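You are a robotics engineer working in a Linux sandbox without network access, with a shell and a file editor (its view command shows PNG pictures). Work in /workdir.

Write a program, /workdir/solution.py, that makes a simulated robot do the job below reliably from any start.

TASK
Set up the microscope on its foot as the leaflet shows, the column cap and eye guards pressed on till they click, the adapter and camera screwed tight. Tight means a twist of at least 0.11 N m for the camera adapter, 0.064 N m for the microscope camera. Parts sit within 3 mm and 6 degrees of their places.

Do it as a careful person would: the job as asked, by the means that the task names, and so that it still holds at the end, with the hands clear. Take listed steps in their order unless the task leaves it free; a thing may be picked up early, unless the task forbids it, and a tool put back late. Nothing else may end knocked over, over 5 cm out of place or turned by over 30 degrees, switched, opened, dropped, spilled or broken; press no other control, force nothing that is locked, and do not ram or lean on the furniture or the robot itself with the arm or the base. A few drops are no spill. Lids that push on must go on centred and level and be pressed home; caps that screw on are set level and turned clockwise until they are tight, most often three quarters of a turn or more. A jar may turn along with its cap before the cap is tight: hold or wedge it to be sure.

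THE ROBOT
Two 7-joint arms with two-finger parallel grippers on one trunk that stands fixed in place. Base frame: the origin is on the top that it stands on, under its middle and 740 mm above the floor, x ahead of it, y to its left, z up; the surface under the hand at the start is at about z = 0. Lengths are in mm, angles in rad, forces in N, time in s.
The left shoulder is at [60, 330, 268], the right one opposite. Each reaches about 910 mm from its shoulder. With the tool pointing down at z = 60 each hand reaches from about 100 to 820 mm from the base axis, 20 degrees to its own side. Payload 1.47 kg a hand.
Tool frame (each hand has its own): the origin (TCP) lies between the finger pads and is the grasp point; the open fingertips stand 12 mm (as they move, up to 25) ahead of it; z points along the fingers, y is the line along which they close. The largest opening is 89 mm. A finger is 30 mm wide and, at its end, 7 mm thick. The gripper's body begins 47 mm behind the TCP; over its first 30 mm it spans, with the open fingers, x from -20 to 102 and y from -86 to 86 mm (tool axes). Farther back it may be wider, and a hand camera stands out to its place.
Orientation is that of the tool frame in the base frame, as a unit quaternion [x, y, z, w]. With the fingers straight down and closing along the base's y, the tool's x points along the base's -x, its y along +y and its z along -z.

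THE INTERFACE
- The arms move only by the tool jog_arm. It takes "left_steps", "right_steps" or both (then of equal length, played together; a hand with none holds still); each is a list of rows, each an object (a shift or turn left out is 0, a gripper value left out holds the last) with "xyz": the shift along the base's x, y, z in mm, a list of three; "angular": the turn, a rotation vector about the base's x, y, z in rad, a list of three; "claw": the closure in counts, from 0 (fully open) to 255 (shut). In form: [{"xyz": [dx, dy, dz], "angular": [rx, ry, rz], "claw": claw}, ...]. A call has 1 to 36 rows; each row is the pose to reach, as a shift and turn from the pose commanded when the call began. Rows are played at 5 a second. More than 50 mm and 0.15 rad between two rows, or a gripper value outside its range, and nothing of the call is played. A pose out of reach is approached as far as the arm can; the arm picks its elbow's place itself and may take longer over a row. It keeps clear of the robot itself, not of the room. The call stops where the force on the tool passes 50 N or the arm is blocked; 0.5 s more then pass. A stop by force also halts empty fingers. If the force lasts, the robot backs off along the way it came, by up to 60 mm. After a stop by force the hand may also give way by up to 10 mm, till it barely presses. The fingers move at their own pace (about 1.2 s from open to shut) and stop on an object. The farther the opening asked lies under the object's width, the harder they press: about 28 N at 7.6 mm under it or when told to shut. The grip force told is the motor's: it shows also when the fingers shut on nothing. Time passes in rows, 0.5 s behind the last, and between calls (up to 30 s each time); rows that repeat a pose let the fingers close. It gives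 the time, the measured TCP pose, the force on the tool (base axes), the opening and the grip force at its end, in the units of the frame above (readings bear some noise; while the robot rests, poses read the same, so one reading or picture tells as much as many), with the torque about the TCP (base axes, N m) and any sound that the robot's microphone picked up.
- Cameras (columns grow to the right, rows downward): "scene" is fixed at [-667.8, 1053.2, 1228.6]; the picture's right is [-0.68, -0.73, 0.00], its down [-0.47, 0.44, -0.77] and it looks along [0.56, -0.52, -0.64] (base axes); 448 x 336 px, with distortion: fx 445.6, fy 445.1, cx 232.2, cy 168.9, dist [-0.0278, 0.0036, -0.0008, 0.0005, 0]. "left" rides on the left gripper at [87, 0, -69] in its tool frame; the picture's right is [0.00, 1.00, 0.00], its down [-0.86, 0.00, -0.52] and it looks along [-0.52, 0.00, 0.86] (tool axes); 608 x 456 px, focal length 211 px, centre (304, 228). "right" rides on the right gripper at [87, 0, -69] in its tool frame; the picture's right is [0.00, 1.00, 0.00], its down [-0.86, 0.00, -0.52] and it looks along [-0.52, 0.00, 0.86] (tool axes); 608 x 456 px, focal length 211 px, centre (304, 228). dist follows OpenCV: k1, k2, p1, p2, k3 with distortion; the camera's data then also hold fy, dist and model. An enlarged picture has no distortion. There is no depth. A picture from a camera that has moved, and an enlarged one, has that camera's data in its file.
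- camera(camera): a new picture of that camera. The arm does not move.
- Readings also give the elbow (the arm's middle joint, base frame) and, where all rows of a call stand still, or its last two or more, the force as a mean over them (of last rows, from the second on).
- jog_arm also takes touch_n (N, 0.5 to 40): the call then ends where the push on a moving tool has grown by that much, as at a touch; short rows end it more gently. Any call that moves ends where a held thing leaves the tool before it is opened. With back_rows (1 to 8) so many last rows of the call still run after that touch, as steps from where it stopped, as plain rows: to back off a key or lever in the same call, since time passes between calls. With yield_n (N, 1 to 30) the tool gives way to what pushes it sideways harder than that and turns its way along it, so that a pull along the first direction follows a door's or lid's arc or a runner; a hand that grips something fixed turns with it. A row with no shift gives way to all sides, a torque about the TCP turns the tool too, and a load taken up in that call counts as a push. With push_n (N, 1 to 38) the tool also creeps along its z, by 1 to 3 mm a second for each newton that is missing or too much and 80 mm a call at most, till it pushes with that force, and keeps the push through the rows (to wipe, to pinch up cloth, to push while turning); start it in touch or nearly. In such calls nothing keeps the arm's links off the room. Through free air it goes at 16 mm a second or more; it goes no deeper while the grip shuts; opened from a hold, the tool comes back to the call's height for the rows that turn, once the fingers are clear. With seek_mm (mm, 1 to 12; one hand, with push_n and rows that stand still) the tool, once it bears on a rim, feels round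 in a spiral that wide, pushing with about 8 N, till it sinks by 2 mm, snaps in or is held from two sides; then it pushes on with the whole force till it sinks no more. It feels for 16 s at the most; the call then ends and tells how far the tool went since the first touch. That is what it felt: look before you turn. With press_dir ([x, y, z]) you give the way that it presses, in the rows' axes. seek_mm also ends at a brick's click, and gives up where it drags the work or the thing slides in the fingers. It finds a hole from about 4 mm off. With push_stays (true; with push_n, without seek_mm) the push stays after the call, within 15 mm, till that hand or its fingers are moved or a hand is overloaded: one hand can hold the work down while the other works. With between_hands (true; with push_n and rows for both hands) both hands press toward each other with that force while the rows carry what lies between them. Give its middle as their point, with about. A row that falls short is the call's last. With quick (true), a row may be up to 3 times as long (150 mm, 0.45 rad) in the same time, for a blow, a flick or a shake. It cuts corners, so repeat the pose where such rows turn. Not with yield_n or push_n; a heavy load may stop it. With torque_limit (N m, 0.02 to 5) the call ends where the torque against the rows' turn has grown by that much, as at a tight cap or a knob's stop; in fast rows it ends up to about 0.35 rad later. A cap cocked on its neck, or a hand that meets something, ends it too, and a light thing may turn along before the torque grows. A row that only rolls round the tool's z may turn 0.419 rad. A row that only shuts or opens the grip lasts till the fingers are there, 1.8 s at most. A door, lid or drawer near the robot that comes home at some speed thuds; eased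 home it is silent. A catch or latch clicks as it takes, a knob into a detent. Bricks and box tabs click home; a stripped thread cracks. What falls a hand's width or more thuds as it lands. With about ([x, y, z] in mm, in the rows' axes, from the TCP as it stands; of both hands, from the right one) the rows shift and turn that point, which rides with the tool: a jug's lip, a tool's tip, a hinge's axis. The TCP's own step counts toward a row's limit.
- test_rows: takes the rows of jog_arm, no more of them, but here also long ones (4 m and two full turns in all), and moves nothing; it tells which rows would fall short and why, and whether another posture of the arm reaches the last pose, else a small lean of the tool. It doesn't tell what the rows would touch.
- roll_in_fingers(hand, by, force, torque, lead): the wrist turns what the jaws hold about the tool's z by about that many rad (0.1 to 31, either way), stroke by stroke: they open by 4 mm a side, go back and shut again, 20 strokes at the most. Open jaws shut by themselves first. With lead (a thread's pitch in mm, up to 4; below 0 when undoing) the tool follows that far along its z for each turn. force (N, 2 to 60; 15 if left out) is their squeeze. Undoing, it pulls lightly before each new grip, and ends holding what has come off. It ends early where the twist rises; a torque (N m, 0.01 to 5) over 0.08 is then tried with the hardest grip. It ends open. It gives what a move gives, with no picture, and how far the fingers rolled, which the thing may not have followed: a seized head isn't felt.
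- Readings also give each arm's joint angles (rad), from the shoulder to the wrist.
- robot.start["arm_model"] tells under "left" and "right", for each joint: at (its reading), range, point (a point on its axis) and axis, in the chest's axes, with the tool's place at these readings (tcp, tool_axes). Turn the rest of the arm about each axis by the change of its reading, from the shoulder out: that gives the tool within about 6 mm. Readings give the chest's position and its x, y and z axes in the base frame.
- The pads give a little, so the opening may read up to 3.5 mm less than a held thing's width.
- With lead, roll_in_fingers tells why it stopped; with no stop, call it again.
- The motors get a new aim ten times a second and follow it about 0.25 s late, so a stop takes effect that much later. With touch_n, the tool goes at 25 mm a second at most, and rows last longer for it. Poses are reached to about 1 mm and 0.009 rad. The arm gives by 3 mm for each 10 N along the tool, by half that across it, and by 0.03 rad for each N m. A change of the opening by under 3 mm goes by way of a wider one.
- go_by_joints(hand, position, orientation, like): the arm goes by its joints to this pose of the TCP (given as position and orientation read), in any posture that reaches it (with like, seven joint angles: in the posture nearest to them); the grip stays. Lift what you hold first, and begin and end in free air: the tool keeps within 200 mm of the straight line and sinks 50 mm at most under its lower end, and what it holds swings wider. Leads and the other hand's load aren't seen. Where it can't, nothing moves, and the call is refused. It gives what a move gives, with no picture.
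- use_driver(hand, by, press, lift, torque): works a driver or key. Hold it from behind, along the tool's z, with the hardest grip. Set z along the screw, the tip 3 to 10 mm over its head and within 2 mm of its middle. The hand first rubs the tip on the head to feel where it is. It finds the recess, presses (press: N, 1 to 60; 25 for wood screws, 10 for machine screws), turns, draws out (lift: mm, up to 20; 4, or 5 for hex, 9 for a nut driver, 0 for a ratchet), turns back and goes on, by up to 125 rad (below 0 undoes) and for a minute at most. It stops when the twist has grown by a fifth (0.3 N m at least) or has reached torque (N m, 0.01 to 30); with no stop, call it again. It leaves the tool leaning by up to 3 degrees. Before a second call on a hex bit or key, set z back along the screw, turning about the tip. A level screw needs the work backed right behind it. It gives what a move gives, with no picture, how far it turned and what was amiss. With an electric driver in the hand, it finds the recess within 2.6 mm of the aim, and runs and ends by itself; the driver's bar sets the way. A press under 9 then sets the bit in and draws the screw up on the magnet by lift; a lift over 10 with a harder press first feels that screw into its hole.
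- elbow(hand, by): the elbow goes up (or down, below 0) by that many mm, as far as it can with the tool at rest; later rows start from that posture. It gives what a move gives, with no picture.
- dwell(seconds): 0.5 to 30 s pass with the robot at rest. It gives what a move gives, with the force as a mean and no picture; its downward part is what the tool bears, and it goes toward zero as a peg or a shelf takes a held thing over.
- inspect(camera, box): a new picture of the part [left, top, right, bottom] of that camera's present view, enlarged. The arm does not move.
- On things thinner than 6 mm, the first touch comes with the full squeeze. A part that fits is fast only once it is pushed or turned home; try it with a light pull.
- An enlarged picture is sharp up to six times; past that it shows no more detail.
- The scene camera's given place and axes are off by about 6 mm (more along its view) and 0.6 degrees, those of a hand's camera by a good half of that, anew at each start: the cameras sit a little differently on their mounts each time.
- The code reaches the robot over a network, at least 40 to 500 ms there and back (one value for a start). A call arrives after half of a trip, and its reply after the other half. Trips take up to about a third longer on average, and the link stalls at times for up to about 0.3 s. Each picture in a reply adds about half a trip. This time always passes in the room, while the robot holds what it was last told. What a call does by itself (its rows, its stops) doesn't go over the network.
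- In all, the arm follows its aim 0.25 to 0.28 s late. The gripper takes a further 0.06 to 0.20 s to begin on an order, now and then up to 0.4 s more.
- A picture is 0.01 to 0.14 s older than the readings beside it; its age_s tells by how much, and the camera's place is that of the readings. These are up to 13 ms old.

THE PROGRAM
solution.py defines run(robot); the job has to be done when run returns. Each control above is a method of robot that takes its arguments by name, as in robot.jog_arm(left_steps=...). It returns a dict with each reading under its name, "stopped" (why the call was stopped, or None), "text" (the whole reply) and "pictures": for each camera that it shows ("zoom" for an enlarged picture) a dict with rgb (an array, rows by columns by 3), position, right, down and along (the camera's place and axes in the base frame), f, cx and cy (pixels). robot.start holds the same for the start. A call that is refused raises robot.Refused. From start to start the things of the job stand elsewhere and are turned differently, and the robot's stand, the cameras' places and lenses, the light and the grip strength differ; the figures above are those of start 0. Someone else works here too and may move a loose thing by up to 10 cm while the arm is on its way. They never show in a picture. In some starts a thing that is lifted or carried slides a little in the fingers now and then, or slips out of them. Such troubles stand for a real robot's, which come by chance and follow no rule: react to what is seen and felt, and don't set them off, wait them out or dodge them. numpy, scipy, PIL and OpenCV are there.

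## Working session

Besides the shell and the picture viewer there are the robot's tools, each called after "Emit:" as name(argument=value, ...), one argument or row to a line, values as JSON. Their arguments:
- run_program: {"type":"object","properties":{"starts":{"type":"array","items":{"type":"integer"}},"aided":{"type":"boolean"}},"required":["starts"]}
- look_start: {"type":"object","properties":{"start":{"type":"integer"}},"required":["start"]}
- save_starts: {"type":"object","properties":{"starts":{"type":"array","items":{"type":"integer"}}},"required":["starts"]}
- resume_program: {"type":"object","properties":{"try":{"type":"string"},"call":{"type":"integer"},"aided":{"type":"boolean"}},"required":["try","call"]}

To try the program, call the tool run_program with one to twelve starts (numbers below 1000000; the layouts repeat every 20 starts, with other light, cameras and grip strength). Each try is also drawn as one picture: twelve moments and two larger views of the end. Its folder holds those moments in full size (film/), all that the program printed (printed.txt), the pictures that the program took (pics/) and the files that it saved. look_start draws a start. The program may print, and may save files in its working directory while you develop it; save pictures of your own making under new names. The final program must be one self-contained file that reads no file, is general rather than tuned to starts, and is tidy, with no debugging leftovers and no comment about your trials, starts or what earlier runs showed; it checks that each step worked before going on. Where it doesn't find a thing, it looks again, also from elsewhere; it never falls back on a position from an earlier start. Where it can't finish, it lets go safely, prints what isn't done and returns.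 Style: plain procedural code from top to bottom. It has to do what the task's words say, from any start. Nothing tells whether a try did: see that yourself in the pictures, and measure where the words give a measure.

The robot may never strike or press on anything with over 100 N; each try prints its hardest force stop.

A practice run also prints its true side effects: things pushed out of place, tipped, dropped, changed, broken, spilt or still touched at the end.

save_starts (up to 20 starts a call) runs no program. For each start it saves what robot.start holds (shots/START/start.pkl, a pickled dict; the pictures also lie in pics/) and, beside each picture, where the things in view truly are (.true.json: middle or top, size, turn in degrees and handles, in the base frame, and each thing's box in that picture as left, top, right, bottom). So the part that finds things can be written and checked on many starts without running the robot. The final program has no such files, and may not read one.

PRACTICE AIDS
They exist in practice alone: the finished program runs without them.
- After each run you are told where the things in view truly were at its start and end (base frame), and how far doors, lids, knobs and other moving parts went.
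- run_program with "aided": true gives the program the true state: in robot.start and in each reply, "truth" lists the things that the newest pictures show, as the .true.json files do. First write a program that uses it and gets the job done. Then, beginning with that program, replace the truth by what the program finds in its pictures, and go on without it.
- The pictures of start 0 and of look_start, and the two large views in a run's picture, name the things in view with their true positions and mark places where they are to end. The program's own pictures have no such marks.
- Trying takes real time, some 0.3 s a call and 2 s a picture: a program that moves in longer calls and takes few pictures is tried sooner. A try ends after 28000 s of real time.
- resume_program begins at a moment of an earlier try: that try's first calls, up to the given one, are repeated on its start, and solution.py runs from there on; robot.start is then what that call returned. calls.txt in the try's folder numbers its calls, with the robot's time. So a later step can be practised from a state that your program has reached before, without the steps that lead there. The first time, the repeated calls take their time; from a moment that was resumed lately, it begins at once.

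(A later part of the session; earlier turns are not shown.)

```bash
cd /workdir; awk '/STEP 4/{p=1} /STEP 5/{p=0} p' runs/021_start52/log.txt | cut -c1-250 | head -70; sed -n 15,16p runs/021_start52/log.txt | cut -c1-1200
```

```text
129 t362 STEP 4 lamp 22:41:58 cpu 219 rss 221
129 t362 PLAN lamp 1.1 left [2.0, -0.0, 33.3][0.0, 0.0, 180.0] None
130 t362 UNREACHABLE left [451.2, -41.8, 49.5][-163.1, -0.4, 179.7] left hand would fall short: row 14, 15, 16 (row 14: joint 7 at its end (1 is at the shoulder); short by 1.0 mm and 0.367 rad; another posture of the arm reaches the last pose)
133 t375 elbow left [-0.77, -0.47, -0.19, 2.16, -0.09, 1.44, 0.64] [-8.4, 272.6, 552.4]
134 t375 UNREACHABLE left [451.2, -41.8, 49.5][-163.1, -0.4, 179.7] left hand would fall short: row 16, 17, 18, 19, 20, 21, 22, 23, 24, 25 (row 16: joint 7 at its end (1 is at the shoulder); short by 7.0 mm and 0.89 rad; another posture of the arm re
134 t375 PLAN lamp 2.83 left [7.3, -0.0, 36.6][180.0, -15.0, 180.0] None
136 t375 UNREACHABLE left [430.2, 297.2, 36.7][-120.7, -15.0, 180.0] left hand would fall short: row 17, 18, 19, 22, 23, 24 (row 17: the arm would meet the robot's body; short by 1.0 mm and 0.279 rad; another posture of the arm reaches the last pose)
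136 t375 PLAN lamp 3.84 left [2.0, -0.0, 28.8][-0.0, 0.0, 180.0] (lamp [506.2, 173.6, 0.0][-150.0, 0.0, 0.0])
137 t375 UNREACHABLE left [504.5, 172.6, 28.8][-150.0, 0.0, -180.0] left hand would fall short: row 16, 17, 18, 19, 20, 21, 22, 23, 24 (row 16: joint 7 at its end (1 is at the shoulder); short by 3.0 mm and 0.489 rad; another posture of the arm reach
137 t375 PLAN lamp 4.02 left [2.0, -0.0, 28.8][-0.0, 0.0, 180.0] (lamp [562.8, -30.0, 0.0][0.0, 0.0, 0.0])
140 t407 travel left [427.5, 292.7, 103.8][59.3, -0.0, -180.0] True None [1.78, 1.8, 1.36] [-0.38, -0.13, 0.48, 2.56, 0.09, 0.71, 1.07]
141 t407 seen lamp [426.7, 290.9, 0.0][58.1, -0.0, 0.0] 0.83 (0.27 1.22)
144 t416 gripped [-0.2, 0.22, -0.34] 31.7 27.3 [-0.5, 0.9, -0.4]
146 t421 travel left [564.9, -29.9, 63.5][0.2, -0.1, 179.8] True None [0.53, -1.21, -1.19] [0.16, 0.79, 0.6, 1.53, -0.5, 0.97, 0.92]
148 t422   held lamp [-0.1, -0.0, -0.1][0.5, -0.3, -0.1] 0.89
149 t427 set down lamp [563.0, -30.2, -0.1][-0.2, 0.2, -0.3] stopped in row 12 (left hand): the force on the tool changed by as much as was asked; the commanded pose now lies on the row's line, as far along as the tool got
151 t430 PLAN lamp 1.38 right [2.0, -0.0, 33.3][180.0, 0.0, 180.0] None
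155 t440 UNREACHABLE right [564.8, -30.0, 33.3][180.0, 0.0, 180.0] right hand would fall short: row 17, 18, 19, 20, 21, 22, 23, 24, 25 (row 17: joint 7 at its end (1 is at the shoulder); short by 4.0 mm and 0.75 rad; another posture of the arm reache
155 t440 PLAN lamp 1.96 left [2.0, -0.0, 33.3][180.0, 0.0, 180.0] None
157 t440 UNREACHABLE left [564.8, -30.0, 33.3][180.0, 0.0, 180.0] left hand would fall short: row 15, 16, 17, 18, 19, 20, 21, 22, 23, 24, 25, 26 (row 15: joint 7 at its end (1 is at the shoulder); short by 7.0 mm and 0.96 rad; another posture of the 
157 t440 PLAN lamp 2.56 right [2.0, -0.0, 33.3][0.0, 0.0, 180.0] None
158 t440 UNREACHABLE right [451.2, -41.8, 49.5][-163.1, -0.4, 179.7] right hand would fall short: row 17, 18, 19, 20, 21, 22 (row 17: joint 7 at its end (1 is at the shoulder); short by 3.0 mm and 0.559 rad; another posture of the arm reaches the las
158 t440 PLAN lamp 4.33 right [2.0, -0.0, 28.8][-0.0, 0.0, 180.0] (lamp [512.8, 100.0, 0.0][0.0, 0.0, 0.0])
162 t466 travel right [564.8, -30.0, 103.8][-0.0, 0.0, 180.0] True None [-0.69, 0.8, 1.56] [0.73, 0.53, -0.23, 1.69, 0.14, 0.94, 0.45]
163 t466 seen lamp [562.5, -29.7, -0.0][0.1, 0.0, -0.0] 0.82 (0.4 0.13)
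165 t473 gripped [0.25, 0.78, -0.54] 31.5 27.8 [-1.0, -0.3, 0.3]
167 t477 travel right [515.0, 99.8, 63.3][0.2, -0.2, -179.7] True None [0.25, 1.86, -2.9] [0.88, 0.72, -0.16, 1.51, 0.14, 0.91, 0.67]
169 t478   held lamp [0.3, 0.0, -0.3][-0.1, 0.1, -0.0] 0.91
170 t483 set down lamp [512.6, 98.8, 0.4][0.1, -0.1, -0.1] 
172 t486 PLAN lamp 1.7 right [2.0, -0.0, 33.3][180.0, 0.0, 180.0] None
176 t497 travel right [514.8, 100.0, 108.3][180.0, 0.0, 180.0] True None [0.11, -2.2, -1.34] [0.49, 0.68, 0.35, 1.48, -0.26, 1.03, -2.23]
177 t497 seen lamp [512.7, 98.3, 0.0][-0.3, 0.0, 0.0] 0.81 (1.73 0.34)
181 t508 gripped [-0.44, 0.14, 0.15] 31.6 27.7 [-0.3, 0.2, 0.2]
182 t509 MISSED lamp None [0.16, 0.64, 30.25] 6.4
184 t513 PLAN lamp 2.21 left [2.0, -0.0, 33.3][180.0, 0.0, 180.0] None
189 t531 UNREACHABLE left [514.7, 98.3, 33.3][179.7, -0.0, 180.0] left hand would fall short: row 15, 16, 17, 18, 19, 20 (row 15: joint 7 at its end (1 is at the shoulder); short by 4.0 mm and 0.628 rad; another posture of the arm reaches the last po
189 t531 PLAN lamp 4.33 right [-0.9, -0.0, 38.1][180.0, 30.0, 180.0] None
191 t531 UNREACHABLE right [511.8, 98.3, 38.1][179.7, 30.0, 180.0] right hand would fall short: row 16, 17, 18, 19, 20, 21, 22, 23, 24, 25, 26, 27 (row 16: joint 7 at its end (1 is at the shoulder); short by 9.0 mm and 0.942 rad; another posture of t
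191 t531 PLAN lamp 4.43 left [2.0, -0.0, 28.8][-0.0, 0.0, 180.0] (lamp [503.6, 243.8, 0.0][120.0, 0.0, 0.0])
195 t562 travel left [514.7, 98.3, 103.8][-0.3, 0.0, -180.0] True None [1.16, 1.34, -2.45] [-0.12, 0.36, 0.62, 2.04, -0.28, 0.82, 0.66]
197 t563 seen lamp [524.7, 99.5, -4.3][-6.7, 4.3, 1.1] 0.67 (12.84 7.8)
197 t563 PLAN lamp 4.76 left [-0.9, -0.0, 38.1][0.0, -30.0, 180.0] None
200 t574 travel left [526.6, 98.6, 108.7][-7.3, -25.6, -178.8] True None [-0.71, 0.94, -0.79] [-0.04, 0.2, 0.48, 2.33, -0.88, 0.31, 1.1]
201 t574 seen lamp [531.0, 97.6, -0.0][-6.1, 0.0, -0.1] 0.84 (7.83 4.51)
201 t574 PLAN lamp 4.12 left [2.0, -0.0, 28.8][-0.0, 0.0, 180.0] (lamp [503.6, 243.8, 0.0][120.0, 0.0, 0.0])
204 t590 travel left [533.0, 97.4, 103.8][-6.1, 0.0, 179.9] True None [-0.63, -1.34, 0.61] [-0.13, 0.42, 0.65, 1.97, -0.33, 0.86, 0.58]
205 t590 seen lamp [531.2, 97.7, 0.0][-6.6, 0.0, -0.1] 0.81 (0.26 0.52)
208 t598 gripped [-0.25, -0.15, -0.24] 31.6 27.5 [-0.2, 0.1, 0.3]
211 t606 travel left [502.7, 245.3, 63.6][120.1, 0.4, 179.9] True None [0.04, 0.24, -0.8] [-0.01, 0.21, 0.2, 2.32, -0.07, 0.61, 2.33]
213 t608   held lamp [-0.5, 0.1, -0.2][-0.3, -0.1, 0.1] 0.89
214 t612 set down lamp [504.6, 243.7, 0.1][120.4, 0.0, 0.1] stopped in row 12 (left hand): the force on the tool changed by as much as was asked; the commanded pose now lies on the row's line, as far along as the tool got
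216 t616 PLAN lamp 1.71 left [2.0, -0.0, 33.3][180.0, 0.0, 180.0] None
218 t616 UNREACHABLE left [502.6, 245.5, 33.3][-60.0, 0.0, 180.0] left hand would fall short: row 15, 16, 17 (row 15: joint 7 at its end (1 is at the shoulder); short by 0.0 mm and 1.449 rad; another posture of the arm reaches the last pose)
223 t634 travel left [502.6, 245.5, 108.3][-60.0, 0.0, 180.0] True None [-0.8, 0.11, 0.96] [0.34, 0.11, -0.15, 2.28, 0.02, 0.75, -0.88]
224 t634 seen lamp [504.2, 244.3, 0.0][120.1, 0.0, 0.0] 0.86 (0.83 0.14)
228 t644 gripped [-0.34, -0.01, -0.04] 31.6 27.1 [-0.5, 0.5, 0.4]
230 t650 travel left [451.3, -42.0, 74.8][17.0, 0.4, -179.7] True None [0.32, 1.08, -0.79] [0.9, 0.44, -0.16, 1.94, 0.1, 0.78, 0.99]
232 t651   held lamp [0.1, 0.1, -0.2][-0.0, -0.4, 0.0] 0.8
232 t651   measured foot [0.6, 0.5, 1.8][0.2, -0.3, -0.3] 0.81
236 t658 aligned [-0.09, 0.04, 17.3] [-0.61, -0.96, -0.2] [-0.01, -0.02, 0.02] 31.6 
237 t660 touch [0.36, 0.26, 10.79] [1.24, -0.38, -0.5] [-0.01, -0.03, -0.01] 31.6 stopped in row 7 (left hand): the force on the tool changed by as much as was asked; the commanded pose now lies on the row's line, as far along as the tool got
238 t662 push [0.16, 0.63, -0.32] [3.72, -4.6, 8.39] [-0.12, -0.17, -0.01] 31.6 
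238 t662 RELEASE [453.5, -41.0, 18.1][-163.0, -0.2, 0.0] 31.6 
241 t666   measured foot [-1.9, -0.0, -1.2][0.3, 1.6, -0.5] 0.76
241 t666   seated lamp [-2.0, 0.4, 2.9][-0.2, 1.3, -0.4] 0.88
60 t158 calibrated [387.4, -45.2, 0.0][17.1, 0.0, -0.0] 0.72 ([-1.2, 1.9, -4.1][0.2, -0.2, 0.1] [-0.3, -4.1, -6.9][-0.3, 0.2, 0.0])
60 t158 [-50.0, 735.0, -645.0, 995.0] ((foot [387.4, -45.2, 0.0][17.1, 0.0, -0.0]) (camera [447.1, -447.0, -0.0][63.9, 0.0, -0.0]) (zoom [206.5, -101.7, 0.0][-9.9, 0.0, 0.0]) (clamp [162.8, 41.3, -0.0][53.0, -0.0, 0.0]) (adapter [200.7, -397.1, -0.0][0.5, 0.0, -0.0]) (cap [199.4, 187.7, 0.0][-8.1, -0.0, 0.0]) (lamp [426.5, 291.0, 0.0][59.3, -0.0, 0.0]) (column [340.0, 215.0, 0.0][135.1, -0.0, -0.0]) (guard [246.7, -211.0, 0.0][-10.5, 0.0, -0.0]) (eyepiece [284.6, -357.3, 0.0][11.6, -0.0, -0.0]) (guard [385.6, -368.0, 0.0][4.7, 0.0, 0.0]) (eyepiece [472.1, -320.4, 0.0][-3.0, -0.0, -0.0]) (head [370.3, -264.8, 0.0][-176.2, -0.0, -0.0]) (lamp [405.8, 125.6, 0.0][91.3, -0.0, 0.0]) (sleeve [347.6, 356.2, 0.0][-6.9, -0.0, 0.0]) (bracket [630.2, 75.3, -0.0][153.7, -0.0, -0.0]) (board [271.5, 203.9, 12.0][-91.0, 0.0, -0.0])) ()
```

```bash
cd /workdir; awk '/STEP 4/{p=0} /STEP 3/{p=1} p' runs/021_start55/log.txt | cut -c1-250 | head -30; grep -n "calibrated" -A1 runs/021_start55/log.txt | cut -c1-1300
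```

```text
100 t283 STEP 3 lamp 22:40:09 cpu 201 rss 215
100 t283 PLAN lamp 0.29 right [2.0, -0.0, 33.3][-0.0, 0.0, 180.0] None
103 t292 travel right [541.2, -171.6, 108.3][-27.9, -0.0, -180.0] True None [-0.04, 1.84, 0.16] [-0.15, 0.31, 0.49, 2.05, -0.2, 0.83, 0.95]
104 t292 seen lamp [539.1, -169.9, 0.0][-28.5, -0.0, -0.0] 0.78 (0.88 0.54)
107 t300 gripped [0.23, 0.15, 0.06] 31.5 27.2 [0.5, -0.3, -0.6]
109 t304 travel right [354.9, -185.9, 74.9][-90.1, -0.5, -179.8] False stopped in row 7 (right hand): the held thing left the tool; the commanded pose is now the measured one [133.33, 16.21, 35.38] [-0.14, 0.14, 0.5, 2.26, -0.11, 0.75, 1.24]
109 t304 LOST [487.1, -168.2, 76.9][-45.9, -0.5, 0.3] 0.1 stopped in row 7 (right hand): the held thing left the tool; the commanded pose is now the measured one
113 t307 recognise lamp (([609.0, -324.9, 12.3][149.3, 75.9, 1.0] 0.44))
114 t307 recognise lamp (([508.2, -271.1, 12.3][-92.9, 75.9, 1.0] 0.79) ([511.8, -267.3, 19.5][-12.1, 0.3, 101.1] 0.38) ([504.9, -285.0, 0.1][-94.3, 0.0, -0.0] 0.42))
114 t307 PLAN lamp 0.36 right [2.0, -0.0, 33.3][-0.0, 0.0, 180.0] None
116 t307 UNREACHABLE right [637.8, -134.5, 33.3][159.9, 0.0, 180.0] right hand would fall short: row 15, 16, 17, 18, 19 (row 15: joint 7 at its end (1 is at the shoulder); short by 1.0 mm and 0.454 rad; another posture of the arm reaches the last pos
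119 t332 UNREACHABLE right [637.8, -134.5, 33.3][159.9, 0.0, 180.0] right hand would fall short: row 16, 17, 18, 19, 20, 21, 22, 23, 24, 25 (row 16: joint 7 at its end (1 is at the shoulder); short by 6.0 mm and 0.785 rad; another posture of the arm 
119 t332 PLAN lamp 2.06 left [7.3, -0.0, 36.6][180.0, -15.0, 180.0] None
123 t350 travel left [632.9, -132.7, 111.6][-20.1, -15.0, -180.0] True None [1.31, 2.46, -1.55] [0.73, 0.89, -0.05, 1.14, -0.06, 0.87, 0.38]
125 t350 seen lamp [640.0, -134.9, 0.0][159.2, -0.0, 0.0] 0.87 (0.41 0.74)
128 t359 gripped [-0.56, 0.24, 0.35] 31.7 27.5 [-1.0, -0.5, 0.6]
131 t367 travel left [355.1, -191.6, 78.6][89.8, -14.4, -179.8] True None [-0.4, 1.02, 1.02] [1.36, 0.81, -0.39, 1.32, 0.17, 1.27, 2.55]
133 t368   held lamp [2.1, -0.3, -0.8][-0.3, -1.0, 0.0] 0.86
133 t368   measured foot [-0.6, -0.7, 3.4][0.1, -0.6, 0.2] 0.61
134 t371 aligned [-0.51, 0.28, 17.05] [0.3, -1.2, 0.1] [-0.03, 0.01, 0.0] 31.7 
135 t373 touch [0.19, 0.84, 11.93] [-0.68, -0.69, 1.02] [-0.01, 0.04, 0.01] 31.7 stopped in row 6 (left hand): the force on the tool changed by as much as was asked; the commanded pose now lies on the row's line, as far along as the tool got
136 t375 push [-0.0, 0.71, 7.03] [-0.12, -0.41, -1.0] [-0.01, 0.02, -0.01] 31.7 
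137 t377 push [-0.18, 0.6, 0.28] [-7.15, -4.93, 8.37] [-0.18, 0.15, -0.01] 31.7 
137 t377 RELEASE [354.9, -183.7, 19.1][-89.7, -0.7, 0.1] 31.7 
140 t380   measured foot [0.9, 0.1, -0.4][0.1, -1.5, 0.4] 0.78
140 t380   seated lamp [-0.6, 0.5, 2.4][-0.1, 1.9, -0.6] 0.87
13:59 t135 calibrated [370.3, -250.2, -0.0][-90.0, -0.0, -0.0] 0.73 ([0.8, -7.2, 6.7][-0.2, -0.1, -0.6] [-2.9, 2.4, -4.4][0.1, 0.3, -0.2])
14-59 t135 [-60.0, 735.0, -840.0, 995.0] ((foot [370.3, -250.2, -0.0][-90.0, -0.0, -0.0]) (lamp [639.7, -135.2, 0.0][159.9, 0.0, -0.0]) (cap [414.9, 51.5, 0.0][8.1, 0.0, -0.0]) (camera [504.0, -560.9, -0.0][6.6, -0.0, -0.0]) (lamp [539.5, -170.7, 0.0][-27.9, -0.0, 0.0]) (zoom [180.7, -358.9, -0.0][142.1, -0.0, 0.0]) (guard [459.3, -624.1, 0.0][10.1, -0.0, 0.0]) (column [637.9, 9.9, 0.0][18.2, -0.0, -0.0]) (head [372.4, -450.1, 0.0][-123.5, 0.0, -0.0]) (eyepiece [229.4, -670.7, -0.0][-2.4, 0.0, -0.0]) (sleeve [463.5, 160.9, 0.0][138.6, 0.0, -0.0]) (eyepiece [329.8, -616.7, 0.0][-4.1, -0.0, -0.0]) (clamp [314.0, 151.3, 0.0][53.2, 0.0, -0.0]) (bracket [430.9, -98.4, 0.0][-85.0, 0.0, -0.0]) (board [272.5, 4.9, 12.0][-91.1, -0.0, 0.0]) (guard [119.7, -518.0, -0.0][36.6, 0.0, 0.0]) (adapter [234.9, -505.7, -0.0][18.2, 0.0, 0.0])) ()
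```

```bash
cd /workdir; awk '/STEP 5/{p=1} p' runs/021_start56/log.txt | cut -c1-260 | head -30; grep -n "calibrated" -A1 runs/021_start56/log.txt | cut -c1-1300
```

```text
160 t424 STEP 5 column 22:43:55 cpu 222 rss 220
160 t424 PLAN column 1.78 left [-0.0, -1.7, 172.3][-90.0, 15.0, -180.0] None
165 t444 travel left [256.1, 704.5, 217.3][0.8, 15.0, -180.0] True None [-1.56, 0.24, -0.64] [-0.56, -0.03, -0.42, 2.09, -0.24, 1.24, -0.86]
166 t444 seen column [254.7, 705.0, -0.0][90.7, 0.0, -0.0] 0.08 (0.66 0.05)
168 t444 recognise column (([309.6, 601.2, 18.0][161.5, -89.9, -89.4] 0.24) ([302.6, 417.7, 13.2][-179.8, 0.0, 90.0] 0.39) ([146.6, 515.4, 13.2][114.0, 0.0, 90.0] 0.2) ([163.2, 578.2, 10.4][113.8, -78.9, 67.8] 0.49) ([176.3, 430.3, 17.9][-38.1, -89.9, -79.7] 0
169 t444 recognise column (([324.9, 646.4, 0.0][168.2, -0.0, 0.0] 0.11))
170 t444 recognise column (([184.1, 858.3, 13.2][0.1, 0.1, 90.0] 0.42))
173 t471 travel left [274.4, 704.4, 215.0][180.0, 0.0, 180.0] True None [0.54, -0.14, -0.7] [-0.67, -0.12, -0.36, 2.21, -0.05, 1.05, 2.13]
176 t472 recognise column (([464.3, 722.9, 2.2][4.6, -9.1, -0.3] 0.47) ([391.3, 714.5, 0.0][-0.1, 0.0, -0.0] 0.38))
177 t472 recognise column (([224.0, 634.5, -0.0][127.4, -0.0, 0.0] 0.1) ([189.4, 570.0, 13.2][90.7, 0.1, 90.0] 0.28) ([317.6, 571.7, 13.2][-89.1, 0.0, 90.0] 0.42) ([210.8, 474.6, 18.0][-10.1, -89.9, -79.5] 0.4))
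178 t472 recognise column (([309.9, 436.2, 18.0][34.5, -89.9, -93.6] 0.21) ([300.0, 420.5, 13.2][-179.8, 0.0, 90.0] 0.34) ([219.7, 402.9, 13.2][-179.7, 0.0, 90.0] 0.45))
181 t499 travel left [234.4, 704.4, 215.0][-0.0, 0.0, 180.0] True None [-0.46, -0.14, 0.6] [-0.46, -0.22, -0.64, 2.26, -0.16, 1.06, -1.01]
184 t500 recognise column (([220.7, 412.8, 17.9][-2.6, -89.9, -87.3] 0.28) ([320.5, 579.7, 15.2][80.2, -79.4, -80.8] 0.43) ([221.6, 427.7, 13.2][-179.8, 0.1, 90.0] 0.27) ([203.5, 579.0, 6.1][101.3, -68.5, 79.6] 0.71) ([386.8, 575.4, 13.2][-89.9, 0.0, 90.0] 0.4
184 t500 PLAN column 16 None None None
186 t523 travel left [290.3, 599.0, 215.0][-60.0, 0.0, 180.0] True None [-0.17, -1.35, 0.9] [-0.25, -0.46, -0.56, 2.45, -0.27, 1.1, -1.68]
189 t524 recognise column (([308.9, 529.5, 0.6][90.3, 1.1, 2.3] 0.8) ([310.4, 342.0, 20.3][64.9, -84.9, -154.6] 0.63) ([313.8, 532.2, 18.0][135.0, -89.9, -90.0] 0.13) ([322.9, 552.6, 17.9][79.6, -89.9, -79.0] 0.25) ([309.5, 472.3, 18.0][0.5, -89.9, -90.2] 0.39
189 t524 PLAN column 1.77 left [-0.0, -1.7, 172.3][-90.0, 15.0, -180.0] None
192 t540 travel left [317.5, 532.8, 217.7][-0.0, 17.3, 178.9] True None [0.78, 2.04, -0.07] [-0.35, -0.25, -0.2, 2.3, -0.19, 1.36, -0.47]
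193 t540 seen column [305.8, 536.6, 0.6][91.4, 1.1, 2.3] 0.18 (7.72 1.03)
195 t540 recognise column (([361.0, 522.6, 0.0][178.7, -0.0, -0.0] 0.21) ([311.3, 599.0, 24.9][-149.1, -80.3, -123.2] 0.54) ([310.9, 478.9, 17.9][-1.9, -89.9, -87.5] 0.3) ([305.3, 572.8, 13.2][0.2, 0.0, 90.0] 0.34) ([305.7, 419.8, 13.2][-179.8, 0.0, 90.0] 0.42
196 t540 recognise column (([325.9, 516.8, 18.0][119.2, -89.9, -99.7] 0.21) ([331.1, 521.1, 18.0][94.0, -89.9, -96.9] 0.25) ([327.7, 538.3, 13.2][-89.9, 0.0, 90.0] 0.19) ([156.1, 424.0, 13.2][109.1, 0.0, 90.0] 0.23))
197 t540 recognise column (([368.4, 708.8, -0.0][102.1, -0.0, -0.0] 0.17))
200 t566 travel left [312.8, 551.3, 215.0][-90.0, 0.0, 180.0] True None [0.19, -0.22, 1.4] [-0.12, -0.52, -0.53, 2.49, -0.28, 1.13, -2.04]
203 t567 recognise column (([287.9, 461.5, 0.0][0.9, 0.0, 0.0] 0.32) ([307.9, 594.3, 42.7][-94.5, -74.6, -174.7] 0.71) ([311.1, 503.6, -24.3][93.2, -68.0, -3.6] 0.56) ([324.1, 462.2, 17.9][54.7, -89.9, -82.0] 0.11) ([319.8, 486.1, 18.0][113.5, -89.9, -90.0] 0.
203 t567 PLAN column 16 None None None
205 t587 END real 1974 cpu 323 rss 220
15:65 t158 calibrated [290.5, -291.9, 0.1][96.8, 0.0, -0.0] 0.72 ([-0.6, 1.6, -0.5][0.2, 0.4, 0.3] [-0.2, -1.8, 2.7][-0.2, -0.1, -0.1])
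16-65 t158 [-150.0, 640.0, -900.0, 995.0] ((foot [290.5, -291.9, 0.1][96.8, 0.0, -0.0]) (cap [519.1, -136.5, 0.0][4.6, 0.0, 0.0]) (zoom [149.9, -552.7, 0.0][1.5, 0.0, 0.0]) (clamp [129.1, 97.1, -0.0][72.2, 0.0, 0.0]) (adapter [288.3, -731.4, 0.0][0.0, 0.0, -0.0]) (camera [213.2, -729.4, -0.0][43.7, 0.0, -0.0]) (guard [94.9, -462.0, 0.0][-4.2, 0.0, 0.0]) (lamp [371.3, 71.8, 0.0][172.6, -0.0, 0.0]) (guard [152.2, -442.8, 0.0][-3.0, 0.0, 0.0]) (eyepiece [364.0, -694.0, 0.0][12.9, -0.0, -0.0]) (head [358.4, -457.5, 0.0][-178.0, 0.0, -0.0]) (lamp [277.3, 115.8, 0.0][-50.1, -0.0, 0.0]) (bracket [356.0, -123.0, 0.0][-133.9, 0.0, -0.0]) (eyepiece [-50.3, -480.6, 0.0][-6.4, 0.0, 0.0]) (sleeve [495.3, -237.0, 0.0][99.5, 0.0, -0.0]) (board [172.1, -44.9, 12.0][-90.4, 0.0, -0.0]) (column [254.4, 704.4, -0.0][90.8, -0.0, -0.0])) ()
```

```bash
cd /workdir; awk '/STEP 8/{p=1} p' runs/021_start59/log.txt | cut -c1-220 | head -50; grep -n "calibrated" -A1 runs/021_start59/log.txt | cut -c1-1300
```

```text
309 t721 STEP 8 cap 22:55:52 cpu 330 rss 212
309 t721 PLAN cap 0.12 left [0.0, -0.0, 27.4][-0.0, 0.0, 180.0] None
310 t721 UNREACHABLE left [437.4, -73.0, 229.9][-169.8, -0.8, 179.9] left hand would fall short: row 17, 18 (row 17: joint 7 at its end (1 is at the shoulder); short by 0.0 mm and 0.367 rad; another posture of the arm re
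313 t752 UNREACHABLE left [437.4, -73.0, 229.9][-169.8, -0.8, 179.9] left hand would fall short: row 16, 17, 18, 19, 20, 21, 22, 23, 24 (row 16: joint 7 at its end (1 is at the shoulder); short by 7.0 mm and 0.96 rad; an
313 t752 PLAN cap 0.93 right [-0.0, -0.0, 27.4][-165.0, 0.0, 180.0] None
315 t752 UNREACHABLE right [261.7, -194.5, 27.4][153.7, -0.0, -180.0] right hand would fall short: row 24, 25, 26 (row 24: the arm would meet the robot's body; short by 78.0 mm and 0.0 rad; another posture of the arm rea
315 t752 PLAN cap 0.97 left [-0.0, -0.0, 27.4][-165.0, 0.0, 180.0] None
320 t767 travel left [261.7, -194.5, 102.4][-86.3, -0.0, 180.0] True None [-0.93, -0.73, 0.38] [0.63, 0.55, 0.66, 1.81, -0.41, 0.93, -0.04]
321 t767 seen cap [261.3, -188.8, 0.0][79.2, 0.0, 0.0] 0.52 (5.71 0.54)
323 t767 recognise cap (([257.4, -188.8, 14.7][18.3, -78.8, 89.9] 0.57) ([257.9, -194.7, 0.0][2.3, -0.0, 0.0] 0.51) ([258.1, -189.6, 3.9][5.2, -4.4, 23.7] 0.63) ([258.2, -189.4, 3.6][6.3, -6.2, 24.0] 0.65))
326 t787 travel left [281.7, -194.5, 215.0][180.0, 0.0, 180.0] True None [0.27, -0.63, 0.3] [0.39, 0.55, 1.01, 1.6, -0.48, 1.26, -1.66]
329 t788 recognise cap (([258.8, -187.3, 14.6][32.0, -65.9, 35.4] 0.58) ([259.2, -192.7, 0.0][-3.8, 0.0, -0.0] 0.51) ([259.1, -195.8, 14.7][-156.5, -78.7, 90.1] 0.47) ([259.2, -192.8, 0.0][-3.9, 0.0, 0.0] 0.48))
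330 t788 recognise cap (([447.9, -235.7, 14.7][131.2, -78.8, 90.0] 0.0))
331 t788 recognise cap (([112.6, -196.4, 11.0][48.9, -75.1, 56.3] 0.65))
332 t804 elbow left [0.63, 0.42, 0.65, 1.63, -0.26, 1.19, -1.8] [164.7, 208.5, 519.8]
333 t804 UNREACHABLE left [241.7, -194.5, 215.0][-0.0, 0.0, 180.0] left hand would fall short: row 15, 16 (row 15: joint 7 at its end (1 is at the shoulder); short by 0.0 mm and 1.257 rad; another posture of the arm reac
339 t825 travel left [241.7, -194.5, 215.0][-0.0, 0.0, 180.0] True None [1.37, -1.03, -0.5] [0.58, 0.4, 0.77, 1.69, -0.29, 1.18, 1.43]
342 t826 recognise cap (([262.1, -188.2, 13.5][71.2, -63.3, 34.6] 0.58) ([261.8, -193.7, -0.0][5.0, 0.0, 0.0] 0.51) ([263.5, -198.6, 15.7][-137.4, -62.5, 29.4] 0.58) ([259.7, -188.1, 11.7][73.3, -66.5, 51.4] 0.58) ([257.
342 t826 PLAN cap 0.82 left [-0.0, -0.0, 27.4][-165.0, 0.0, 180.0] None
343 t839 elbow left [0.76, 0.34, 0.55, 1.7, -0.19, 1.15, 1.36] [139.9, 215.6, 531.4]
347 t846 travel left [264.5, -193.8, 106.7][-89.1, 1.2, 165.4] True None [-0.66, 1.31, -0.64] [0.55, 0.65, 0.71, 1.67, -0.2, 1.09, -0.28]
348 t846 seen cap [260.6, -197.6, 5.2][78.5, 2.6, 14.4] 0.64 (5.2 2.11)
351 t855 gripped [2.35, -2.34, 4.58] 9.0 27.5 [2.4, -2.0, 7.1]
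351 t855 MISSED cap None [2.35, -2.34, 4.58] 9.0
353 t859 PLAN cap 1.02 right [-0.0, -0.0, 27.4][-165.0, 0.0, 180.0] None
354 t862 elbow left [0.86, 0.56, 0.31, 1.68, 0.08, 1.05, -0.46] [175.8, 168.3, 492.7]
361 t882 travel right [267.6, -197.8, 106.7][47.1, 9.8, -169.1] True None [1.55, 1.06, -1.82] [0.62, -0.39, -0.15, 2.78, 0.08, 0.98, -0.37]
362 t882 seen cap [252.2, -181.2, 5.2][-147.5, -12.3, -8.0] 0.45 (18.43 0.54)
364 t882 recognise cap (([245.3, -181.8, 14.7][112.5, -78.7, 90.1] 0.75) ([252.9, -177.9, 4.6][2.7, -5.8, -6.3] 0.59) ([244.1, -183.5, -0.5][1.2, -5.1, 3.5] 0.62) ([251.9, -177.8, 3.7][-1.3, -3.7, -4.3] 0.58))
364 t882 PLAN cap 16 None None None
367 t908 travel right [251.8, -159.1, 215.0][-90.0, 0.0, 180.0] True None [-0.87, -0.33, 1.1] [0.08, -0.91, 0.52, 2.7, 0.43, 1.3, 1.87]
370 t909 recognise cap (([92.0, -217.7, 14.1][-71.9, -79.3, -3.7] 0.61) ([94.9, -217.9, 18.5][-104.4, -76.5, 26.8] 0.71))
370 t909 PLAN cap 16 None None None
372 t926 END real 2493 cpu 402 rss 212
15:57 t120 calibrated [424.9, 5.3, 0.0][-169.6, 0.0, 0.0] 0.73 ([-1.9, -2.4, -4.0][0.1, -0.0, -0.1] [4.3, 2.0, -1.8][0.6, 0.2, -0.2])
16-57 t120 [-40.0, 735.0, -550.0, 995.0] ((foot [424.9, 5.3, 0.0][-169.6, 0.0, 0.0]) (camera [440.4, -365.2, -0.0][72.2, -0.0, -0.0]) (column [183.0, 196.9, 0.0][158.1, -0.0, 0.0]) (zoom [98.5, -188.5, -0.0][105.4, -0.0, 0.0]) (adapter [271.8, -256.4, -0.0][-2.5, 0.0, -0.0]) (eyepiece [280.2, 20.0, 0.0][-12.5, -0.0, 0.0]) (eyepiece [357.2, -232.8, 0.0][-10.1, -0.0, 0.0]) (sleeve [566.7, 131.3, 0.0][101.2, 0.0, -0.0]) (head [453.8, -189.6, 0.0][-2.1, 0.0, 0.0]) (cap [261.7, -194.5, 0.0][3.7, 0.0, -0.0]) (clamp [483.1, 360.8, -0.0][2.4, 0.0, -0.0]) (guard [250.7, -52.3, 0.0][-11.2, 0.0, -0.0]) (lamp [444.1, 254.1, 0.0][-177.1, -0.0, 0.0]) (lamp [371.0, 213.8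, 0.0][-157.6, -0.0, -0.0]) (bracket [262.7, 436.2, 0.0][-92.2, 0.0, -0.0]) (board [272.5, 303.4, 12.0][-90.7, 0.0, -0.0])) (guard)
```

```bash
cd /workdir; awk '/STEP 4/{p=1} p' runs/021_start61/log.txt | cut -c1-200 | head -24; grep -n "calibrated" -A1 runs/021_start61/log.txt | cut -c1-1300
```

```text
411 t1230 STEP 4 lamp 23:12:02 cpu 668 rss 216
412 t1236 elbow right [-2.0, -0.56, 3.01, 1.59, -0.06, 1.25, -0.41] [153.2, -152.9, 488.0]
414 t1238 elbow right [-2.0, -0.56, 3.0, 1.59, -0.05, 1.25, -0.41] [148.3, -152.3, 486.3]
416 t1244 travel right [387.1, 47.5, 215.0][180.0, 0.0, 180.0] True None [-0.37, 0.84, -0.1] [-1.72, -0.13, 2.55, 1.94, 0.08, 1.09, -2.34]
419 t1245 recognise lamp (([305.7, -109.2, -0.0][-136.7, -0.0, 0.0] 0.21))
420 t1245 recognise lamp (([411.8, -118.4, -0.0][28.4, 0.0, 0.0] 0.12))
421 t1255 elbow right [-1.72, -0.13, 2.55, 1.94, 0.08, 1.09, -2.34] [104.0, -257.0, 553.1]
423 t1256 elbow right [-1.72, -0.13, 2.55, 1.94, 0.08, 1.09, -2.34] [104.0, -257.0, 553.1]
425 t1264 travel right [347.1, 47.5, 215.0][-0.0, 0.0, 180.0] True None [-0.27, 0.84, -0.1] [-1.35, -0.05, 2.26, 2.04, 0.04, 1.07, 0.89]
428 t1265 recognise lamp (([317.5, -78.8, 0.0][-55.2, 0.0, 0.0] 0.21))
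429 t1274 elbow right [-1.35, -0.04, 2.26, 2.05, 0.04, 1.07, 0.89] [90.9, -274.8, 557.6]
431 t1275 elbow right [-1.35, -0.04, 2.26, 2.05, 0.04, 1.07, 0.89] [90.9, -274.8, 557.6]
432 t1279 travel right [367.1, 27.5, 215.0][90.0, 0.0, 180.0] True None [-0.57, 0.14, 1.0] [-1.3, -0.03, 2.15, 2.06, 0.03, 1.07, -0.73]
435 t1288 elbow right [-1.3, -0.03, 2.15, 2.06, 0.03, 1.06, -0.73] [92.7, -279.3, 560.3]
437 t1290 elbow right [-1.3, -0.03, 2.15, 2.06, 0.03, 1.06, -0.73] [92.7, -279.3, 560.3]
439 t1296 travel right [342.5, 27.3, 215.0][-60.0, 0.0, 180.0] True None [0.0, 1.08, 0.9] [-1.1, 0.06, 2.02, 2.11, -0.06, 1.07, 2.0]
442 t1306 elbow right [-1.1, 0.08, 2.03, 2.12, -0.08, 1.05, 2.01] [101.0, -305.9, 563.2]
444 t1307 elbow right [-1.1, 0.08, 2.03, 2.12, -0.08, 1.05, 2.01] [101.0, -305.9, 563.2]
445 t1310 travel right [335.2, 250.0, 215.0][-30.0, 0.0, 180.0] True None [-1.28, -1.6, -0.7] [-1.55, -0.74, 2.39, 1.2, 0.5, 1.38, 1.4]
448 t1311 recognise lamp (([481.9, 115.1, 30.8][161.3, 75.9, 0.9] 0.29) ([449.4, 72.9, 38.0][-163.3, 0.3, 101.1] 0.2))
449 t1319 elbow right [-1.86, -0.65, 2.9, 1.18, 0.15, 1.33, 1.58] [135.7, -124.6, 469.8]
451 t1321 elbow right [-1.86, -0.65, 2.9, 1.19, 0.15, 1.33, 1.58] [135.7, -124.6, 469.8]
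452 t1324 travel right [595.0, 27.3, 215.0][-60.0, 0.0, 180.0] True None [2.4, 0.48, 4.1] [-2.15, -0.74, 2.46, 1.14, 0.44, 1.4, 1.42]
455 t1325 recognise lamp (([560.6, -217.9, 12.3][110.2, 75.9, 0.9] 0.23) ([530.5, -199.9, 19.5][-54.2, -0.3, -101.2] 0.12) ([548.2, -216.8, 19.5][163.5, 0.3, 101.1] 0.41) ([604.0, -195.6, 19.5][-114.1
9:58 t147 calibrated [367.8, 46.4, 0.1][-97.1, -0.0, -0.0] 0.6 ([4.4, -3.3, -2.3][-0.1, -1.1, -0.8] [-1.2, -0.8, -0.2][-0.5, 0.0, 0.2])
10-58 t147 [-45.0, 745.0, -550.0, 995.0] ((foot [367.8, 46.4, 0.1][-97.1, -0.0, -0.0]) (camera [241.4, -262.9, 0.0][48.1, -0.0, 0.0]) (zoom [369.2, -380.6, 0.0][73.4, -0.0, 0.0]) (eyepiece [176.9, -97.0, 0.0][18.3, 0.0, 0.0]) (adapter [260.6, -374.7, 0.0][5.4, 0.0, -0.0]) (guard [437.5, -291.0, 0.0][1.6, -0.0, 0.0]) (guard [304.3, -112.8, 0.0][-3.5, 0.0, -0.0]) (head [440.4, -166.7, 0.0][-80.6, 0.0, 0.0]) (eyepiece [340.6, -197.0, 0.0][-2.5, 0.0, 0.0]) (clamp [194.1, 209.7, 0.0][140.3, 0.0, -0.0]) (sleeve [537.5, 144.2, 0.0][9.3, 0.0, 0.0]) (column [477.1, 261.5, 0.0][156.7, 0.0, 0.0]) (lamp [134.7, 443.7, -0.0][9.7, -0.0, 0.0]) (cap [458.4, 456.6, -0.0][-16.7, -0.0, -0.0]) (bracket [378.1, 324.6, -0.0][-176.2, -0.0, 0.0]) (board [272.1, 307.2, 12.0][-90.9, -0.0, -0.0])) (lamp)
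```

```bash
cd /workdir; awk '/STEP 2/{p=1} p' runs/021_start54/log.txt | grep -v UNREACH | cut -c1-200 | head -64; grep -n "calibrated" -A1 runs/021_start54/log.txt | cut -c1-1300
```

```text
95 t224 STEP 2 board 22:36:08 cpu 148 rss 222
95 t224 PLAN board 3.03 left [0.0, -0.0, 23.7][-0.0, 0.0, 180.0] None
96 t242 elbow left [0.78, 0.45, 0.24, 1.85, -0.14, 0.86, -0.51] [173.9, 196.5, 511.2]
99 t245 travel left [272.4, 105.4, 110.7][-90.0, -0.0, 180.0] True None [-0.77, -0.43, -0.02] [0.68, -0.36, 0.15, 2.77, 0.07, 0.73, -0.82]
100 t245 seen board [271.8, 104.6, 12.0][-89.8, -0.0, -0.0] 0.85 (1.06 0.21)
102 t251 gripped [0.22, 0.94, -0.11] 29.9 24.6 [0.9, 0.7, -0.5]
104 t254 travel left [359.2, -136.0, 67.6][-92.1, -0.7, 179.9] False stopped in row 6 (left hand): the held thing left the tool; the commanded pose is now the measured one [-46.48, 155.9, 36.92] [0.67
104 t254 LOST [312.7, 19.2, 80.9][-90.8, 0.5, 0.1] 0.0 stopped in row 6 (left hand): the held thing left the tool; the commanded pose is now the measured one
108 t257 recognise board (([297.3, 29.6, 0.0][110.6, 0.0, -0.0] 0.51) ([297.6, 22.7, 12.0][109.3, 0.0, -0.0] 0.4) ([290.4, 43.2, 12.0][-66.2, 0.0, -0.0] 0.2) ([283.2, 35.9, 0.0][21.0, 0.0, 0.0] 0.27) 
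109 t257 recognise board (([401.0, -126.5, 18.0][-91.8, -0.0, -0.0] 0.04))
111 t278 travel left [332.7, 19.2, 215.0][180.0, 0.0, 180.0] True None [0.91, -0.49, 0.6] [0.77, -0.17, 0.07, 2.26, 0.01, 1.05, -2.3]
114 t278 recognise board (([298.3, 29.0, 0.0][110.7, 0.0, -0.0] 0.53) ([295.9, 27.4, 12.0][110.6, 0.0, 0.0] 0.46) ([304.7, 43.1, 0.0][-159.6, 0.0, 0.0] 0.27) ([304.0, 9.2, 12.0][110.7, 0.0, -0.0] 0.17
117 t301 travel left [292.7, 19.2, 215.0][-0.0, 0.0, 180.0] True None [0.71, 0.21, 0.2] [0.47, -0.28, 0.43, 2.35, 0.13, 1.06, 0.82]
120 t302 recognise board (([297.6, 28.9, 0.0][-69.3, 0.0, -0.0] 0.51) ([301.1, 30.0, 12.0][-72.2, 0.0, -0.0] 0.3) ([311.7, 22.4, 0.0][-159.3, 0.0, 0.0] 0.28) ([291.4, 14.7, -0.0][20.6, 0.0, 0.0] 0.25)
121 t302 recognise board (([455.4, -68.8, 18.0][-2.0, -0.0, -0.0] 0.2))
124 t326 travel left [370.0, -110.0, 215.0][180.0, 0.0, 180.0] True None [0.2, 0.1, 0.0] [0.59, 0.26, 0.41, 1.78, -0.11, 1.13, -2.11]
127 t327 recognise board (([298.2, 29.5, -0.0][110.7, 0.0, -0.0] 0.51) ([297.1, 24.8, 9.6][-70.5, -5.0, 2.7] 0.5) ([283.5, 28.7, 12.0][21.1, 0.0, -0.0] 0.22) ([289.9, 42.3, 12.0][-69.3, 0.0, 0.0] 0.27
129 t346 travel left [367.3, 170.0, 215.0][-150.0, 0.0, -180.0] True None [0.18, 0.1, -1.8] [0.32, -0.41, 0.15, 2.48, 0.07, 1.06, -2.19]
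132 t347 recognise board (([297.5, 29.6, 0.0][-69.4, 0.0, -0.0] 0.52) ([296.8, 33.5, 7.3][-68.7, -5.3, 8.0] 0.46) ([305.1, 9.4, 0.0][110.5, 0.0, 0.0] 0.25) ([304.9, 14.6, 12.0][110.7, 0.0, 0.0] 0.24) 
134 t366 travel left [120.0, -110.0, 215.0][180.0, 0.0, 180.0] True None [-1.6, 0.1, 0.7] [0.74, -0.09, 0.68, 2.16, 0.07, 1.05, -1.75]
137 t366 recognise board (([287.8, 24.5, 12.0][-69.4, 0.0, -0.0] 0.54) ([295.5, 3.8, 12.0][110.4, -0.0, -0.0] 0.27))
138 t366 recognise board (([216.6, -200.3, -0.0][-72.3, 0.0, -0.0] 0.08))
145 t398 travel left [82.7, 150.0, 215.0][30.0, 0.0, 180.0] True None [1.82, -0.8, -0.2] [0.75, -1.29, 0.47, 2.83, 0.45, 1.57, 1.42]
148 t398 recognise board (([284.3, 22.0, 12.0][20.6, -0.0, 0.0] 0.25) ([292.7, 32.5, 0.0][-17.4, -0.0, 0.0] 0.05) ([292.4, 47.1, 12.0][0.6, -0.0, -0.0] 0.09))
151 t413 travel left [582.7, -100.0, 215.0][-30.0, 0.0, 180.0] True None [0.32, -1.3, -1.2] [0.49, 0.85, 0.43, 0.88, -0.32, 1.45, 0.3]
154 t414 recognise board (([693.8, -240.4, 12.0][20.3, -0.0, -0.0] 0.11) ([696.1, -244.3, -0.0][19.9, -0.0, 0.0] 0.12) ([688.4, -255.6, 12.0][-83.3, 0.0, 0.0] 0.14))
155 t414 recognise board (([558.1, -56.3, -0.0][171.8, -0.0, 0.0] 0.16))
157 t429 travel left [610.0, 177.3, 215.0][-120.0, 0.0, -180.0] True None [-0.1, 0.98, 3.2] [-0.27, 0.41, 0.66, 1.62, -0.27, 1.19, -1.66]
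160 t430 recognise board (([583.8, -0.3, 12.0][-129.1, 0.0, -0.0] 0.29))
164 t449 travel right [360.0, -362.7, 215.0][-120.0, 0.0, -180.0] True None [-0.2, -0.52, -1.1] [-0.22, -0.58, 0.1, 2.6, 0.06, 1.12, 1.93]
167 t450 recognise board (([380.2, -433.6, 0.0][4.3, -0.0, 0.0] 0.02))
171 t470 travel left [350.0, 450.0, 215.0][-90.0, 0.0, 180.0] True None [-1.7, 2.0, -0.9] [-0.31, -0.53, -0.08, 2.57, -0.04, 1.1, -1.93]
174 t470 recognise board (([404.2, 563.9, 12.0][-121.5, 0.0, -0.0] 0.16) ([407.1, 572.7, -0.0][-121.7, 0.0, -0.0] 0.19))
177 t486 travel left [290.5, -270.0, 215.0][30.0, 0.0, 180.0] True None [-1.33, -1.2, 1.3] [0.89, 0.69, 0.51, 1.18, -0.33, 1.35, 1.88]
186 t513 travel left [90.0, 447.3, 215.0][-60.0, 0.0, 180.0] False None [0.2, -0.92, 12.2] [-0.03, -1.8, -0.46, 2.82, -0.52, 2.09, -1.24]
188 t518 untangled left [239.5, 620.6, 400.0][90.0, -0.2, 179.7] [-0.98, -0.43, -0.03, 1.96, -0.01, 1.61, 0.56]
190 t526 travel left [90.0, 447.3, 215.0][-60.0, 0.0, 180.0] False None [-0.3, 1.28, 23.7] [-0.34, -1.63, -0.4, 2.81, -0.43, 1.94, -1.53]
195 t548 travel right [610.0, -362.7, 300.0][-120.0, 0.0, -180.0] True None [-0.5, -0.72, 0.9] [0.07, 0.25, -0.15, 1.52, 0.04, 1.36, 2.01]
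198 t549 recognise board (([565.1, -545.9, 12.0][-90.6, 0.0, -0.0] 0.27) ([558.5, -549.5, 0.0][-106.1, -0.0, -0.0] 0.2))
199 t549 recognise board (([429.7, -283.3, 12.0][154.2, -0.0, 0.0] 0.38) ([416.3, -271.2, -0.0][164.8, 0.0, 0.0] 0.55))
199 t549 PLAN board 8.46 right [0.0, 19.0, 35.8][90.0, 0.0, 180.0] (head [191.3, 74.7, 0.0][-15.0, 0.0, 0.0])
205 t587 travel right [486.1, -323.2, 110.8][4.3, -0.0, -180.0] True None [-0.79, 0.3, -2.42] [0.24, 0.04, -0.23, 2.37, 0.02, 0.74, -0.07]
206 t587 seen head [466.6, -325.4, 0.0][-85.7, 0.0, -0.0] 0.78 (0.93 0.0)
209 t595 gripped [0.47, -0.15, 0.56] 54.0 25.0 [-0.2, -0.4, 0.0]
211 t599 travel right [196.3, 93.5, 71.4][75.1, -0.2, 180.0] False stopped in row 7 (right hand): the held thing left the tool; the commanded pose is now the measured one [287.73, -391.62, 142.85] [0.
211 t599 LOST [464.7, -300.7, 177.8][-82.3, 0.1, 0.0] 0.1 stopped in row 7 (right hand): the held thing left the tool; the commanded pose is now the measured one
215 t602 recognise head (([509.5, -309.4, 0.0][-67.6, -0.0, -0.0] 0.89) ([511.4, -279.5, 19.4][-87.1, 46.1, 0.1] 0.22) ([492.4, -323.4, 19.4][-126.2, -46.3, -0.1] 0.15) ([526.2, -302.7, 24.7][-67.6, 0
215 t602 PLAN board 3.08 right [0.0, -0.0, 23.7][180.0, 0.0, 180.0] None
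218 t654 travel right [416.3, -271.2, 98.7][-15.2, -0.0, 180.0] True None [-0.18, -0.58, -1.09] [0.28, -0.14, -0.12, 2.61, -0.02, 0.67, 0.44]
219 t654 seen board [419.0, -282.6, -0.0][162.8, 0.0, -0.0] 0.07 (11.66 2.06)
221 t654 recognise board (([306.9, -83.1, 18.0][-93.2, -0.0, 0.0] 0.19))
222 t654 recognise board (([289.7, -190.4, 18.0][62.0, 0.0, -0.0] 0.17) ([272.7, -185.2, 18.0][126.2, -0.0, 0.0] 0.14))
223 t654 recognise board (([544.9, -280.4, 12.0][21.2, -0.0, -0.0] 0.43) ([549.5, -277.9, -0.0][20.7, -0.0, 0.0] 0.52) ([554.0, -266.0, 0.0][57.4, 0.0, -0.0] 0.2))
226 t674 travel right [426.3, -253.9, 215.0][-120.0, 0.0, -180.0] True None [0.41, -0.2, -0.1] [0.04, -0.31, 0.15, 2.39, 0.05, 1.06, 2.26]
229 t674 recognise board (([286.5, -213.4, 18.0][-65.8, 0.0, -0.0] 0.15))
232 t689 travel right [406.3, -288.5, 215.0][60.0, 0.0, 180.0] True None [-0.39, -0.36, -0.6] [0.49, -0.42, -0.34, 2.47, -0.16, 1.08, -0.79]
235 t690 recognise board (([407.5, -104.2, 18.0][32.9, -0.0, 0.0] 0.18))
236 t690 recognise board (([352.9, -109.0, 18.0][-62.6, -0.0, -0.0] 0.17) ([344.7, -97.4, 18.0][-73.5, -0.0, 0.0] 0.1))
239 t706 travel right [360.0, -362.7, 215.0][-120.0, 0.0, -180.0] True None [0.2, -0.12, 1.2] [-0.19, -0.58, 0.07, 2.6, 0.05, 1.12, 1.94]
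242 t706 recognise board (([302.2, -217.8, 18.0][-101.3, -0.0, 0.0] 0.1))
243 t706 recognise board (([380.9, -430.8, -0.0][6.9, 0.0, 0.0] 0.02))
245 t718 travel right [350.0, -90.0, 215.0][-90.0, 0.0, 180.0] True None [-0.8, -0.1, -1.4] [0.14, -0.34, 0.51, 2.39, 0.19, 1.06, 2.11]
248 t719 recognise board (([298.8, 24.4, 6.6][-69.3, -0.6, -1.2] 0.46) ([297.1, 29.7, -0.0][-69.3, -0.0, 0.0] 0.47) ([290.8, 15.5, 0.0][21.2, -0.0, -0.0] 0.25) ([292.7, 40.1, 12.0][-68.8, -0.0, 0.0] 0
250 t738 travel right [610.0, -362.7, 300.0][-120.0, 0.0, -180.0] True None [0.3, 1.28, 0.0] [-0.21, 0.25, 0.18, 1.53, -0.05, 1.36, 2.06]
11:62 t142 calibrated [374.8, -137.3, -0.1][-91.8, -0.0, -0.0] 0.73 ([-0.3, 0.6, -4.6][-0.2, -0.4, -0.1] [-3.1, -0.1, -2.0][-0.1, 0.0, -0.4])
12-62 t142 [-45.0, 740.0, -750.0, 995.0] ((foot [374.8, -137.3, -0.1][-91.8, -0.0, -0.0]) (camera [295.4, -356.3, -0.0][11.0, 0.0, -0.0]) (adapter [197.5, -192.3, -0.0][-1.6, 0.0, -0.0]) (cap [474.3, 100.7, 0.0][12.6, 0.0, -0.0]) (zoom [341.4, -430.4, 0.0][-0.3, -0.0, -0.0]) (clamp [591.1, 103.6, -0.0][164.0, -0.0, 0.0]) (guard [459.8, -483.9, -0.0][-0.8, 0.0, -0.0]) (eyepiece [171.4, -478.0, 0.0][8.1, -0.0, -0.0]) (guard [224.9, -273.0, -0.0][-8.5, 0.0, -0.0]) (bracket [593.4, -97.9, 0.0][-169.1, 0.0, -0.0]) (lamp [350.3, 127.6, 0.0][-111.0, 0.0, 0.0]) (lamp [400.2, 189.4, 0.0][33.2, -0.0, -0.0]) (sleeve [198.8, 256.0, 0.0][107.5, 0.0, 0.0]) (column [586.0, -179.1, 0.0][32.1, -0.0, 0.0]) (head [467.1, -324.6, 0.0][-85.7, 0.0, 0.0]) (eyepiece [366.8, -308.0, 0.0][13.3, -0.0, -0.0]) (board [272.4, 105.4, 12.0][-90.0, -0.0, -0.0])) ()
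```

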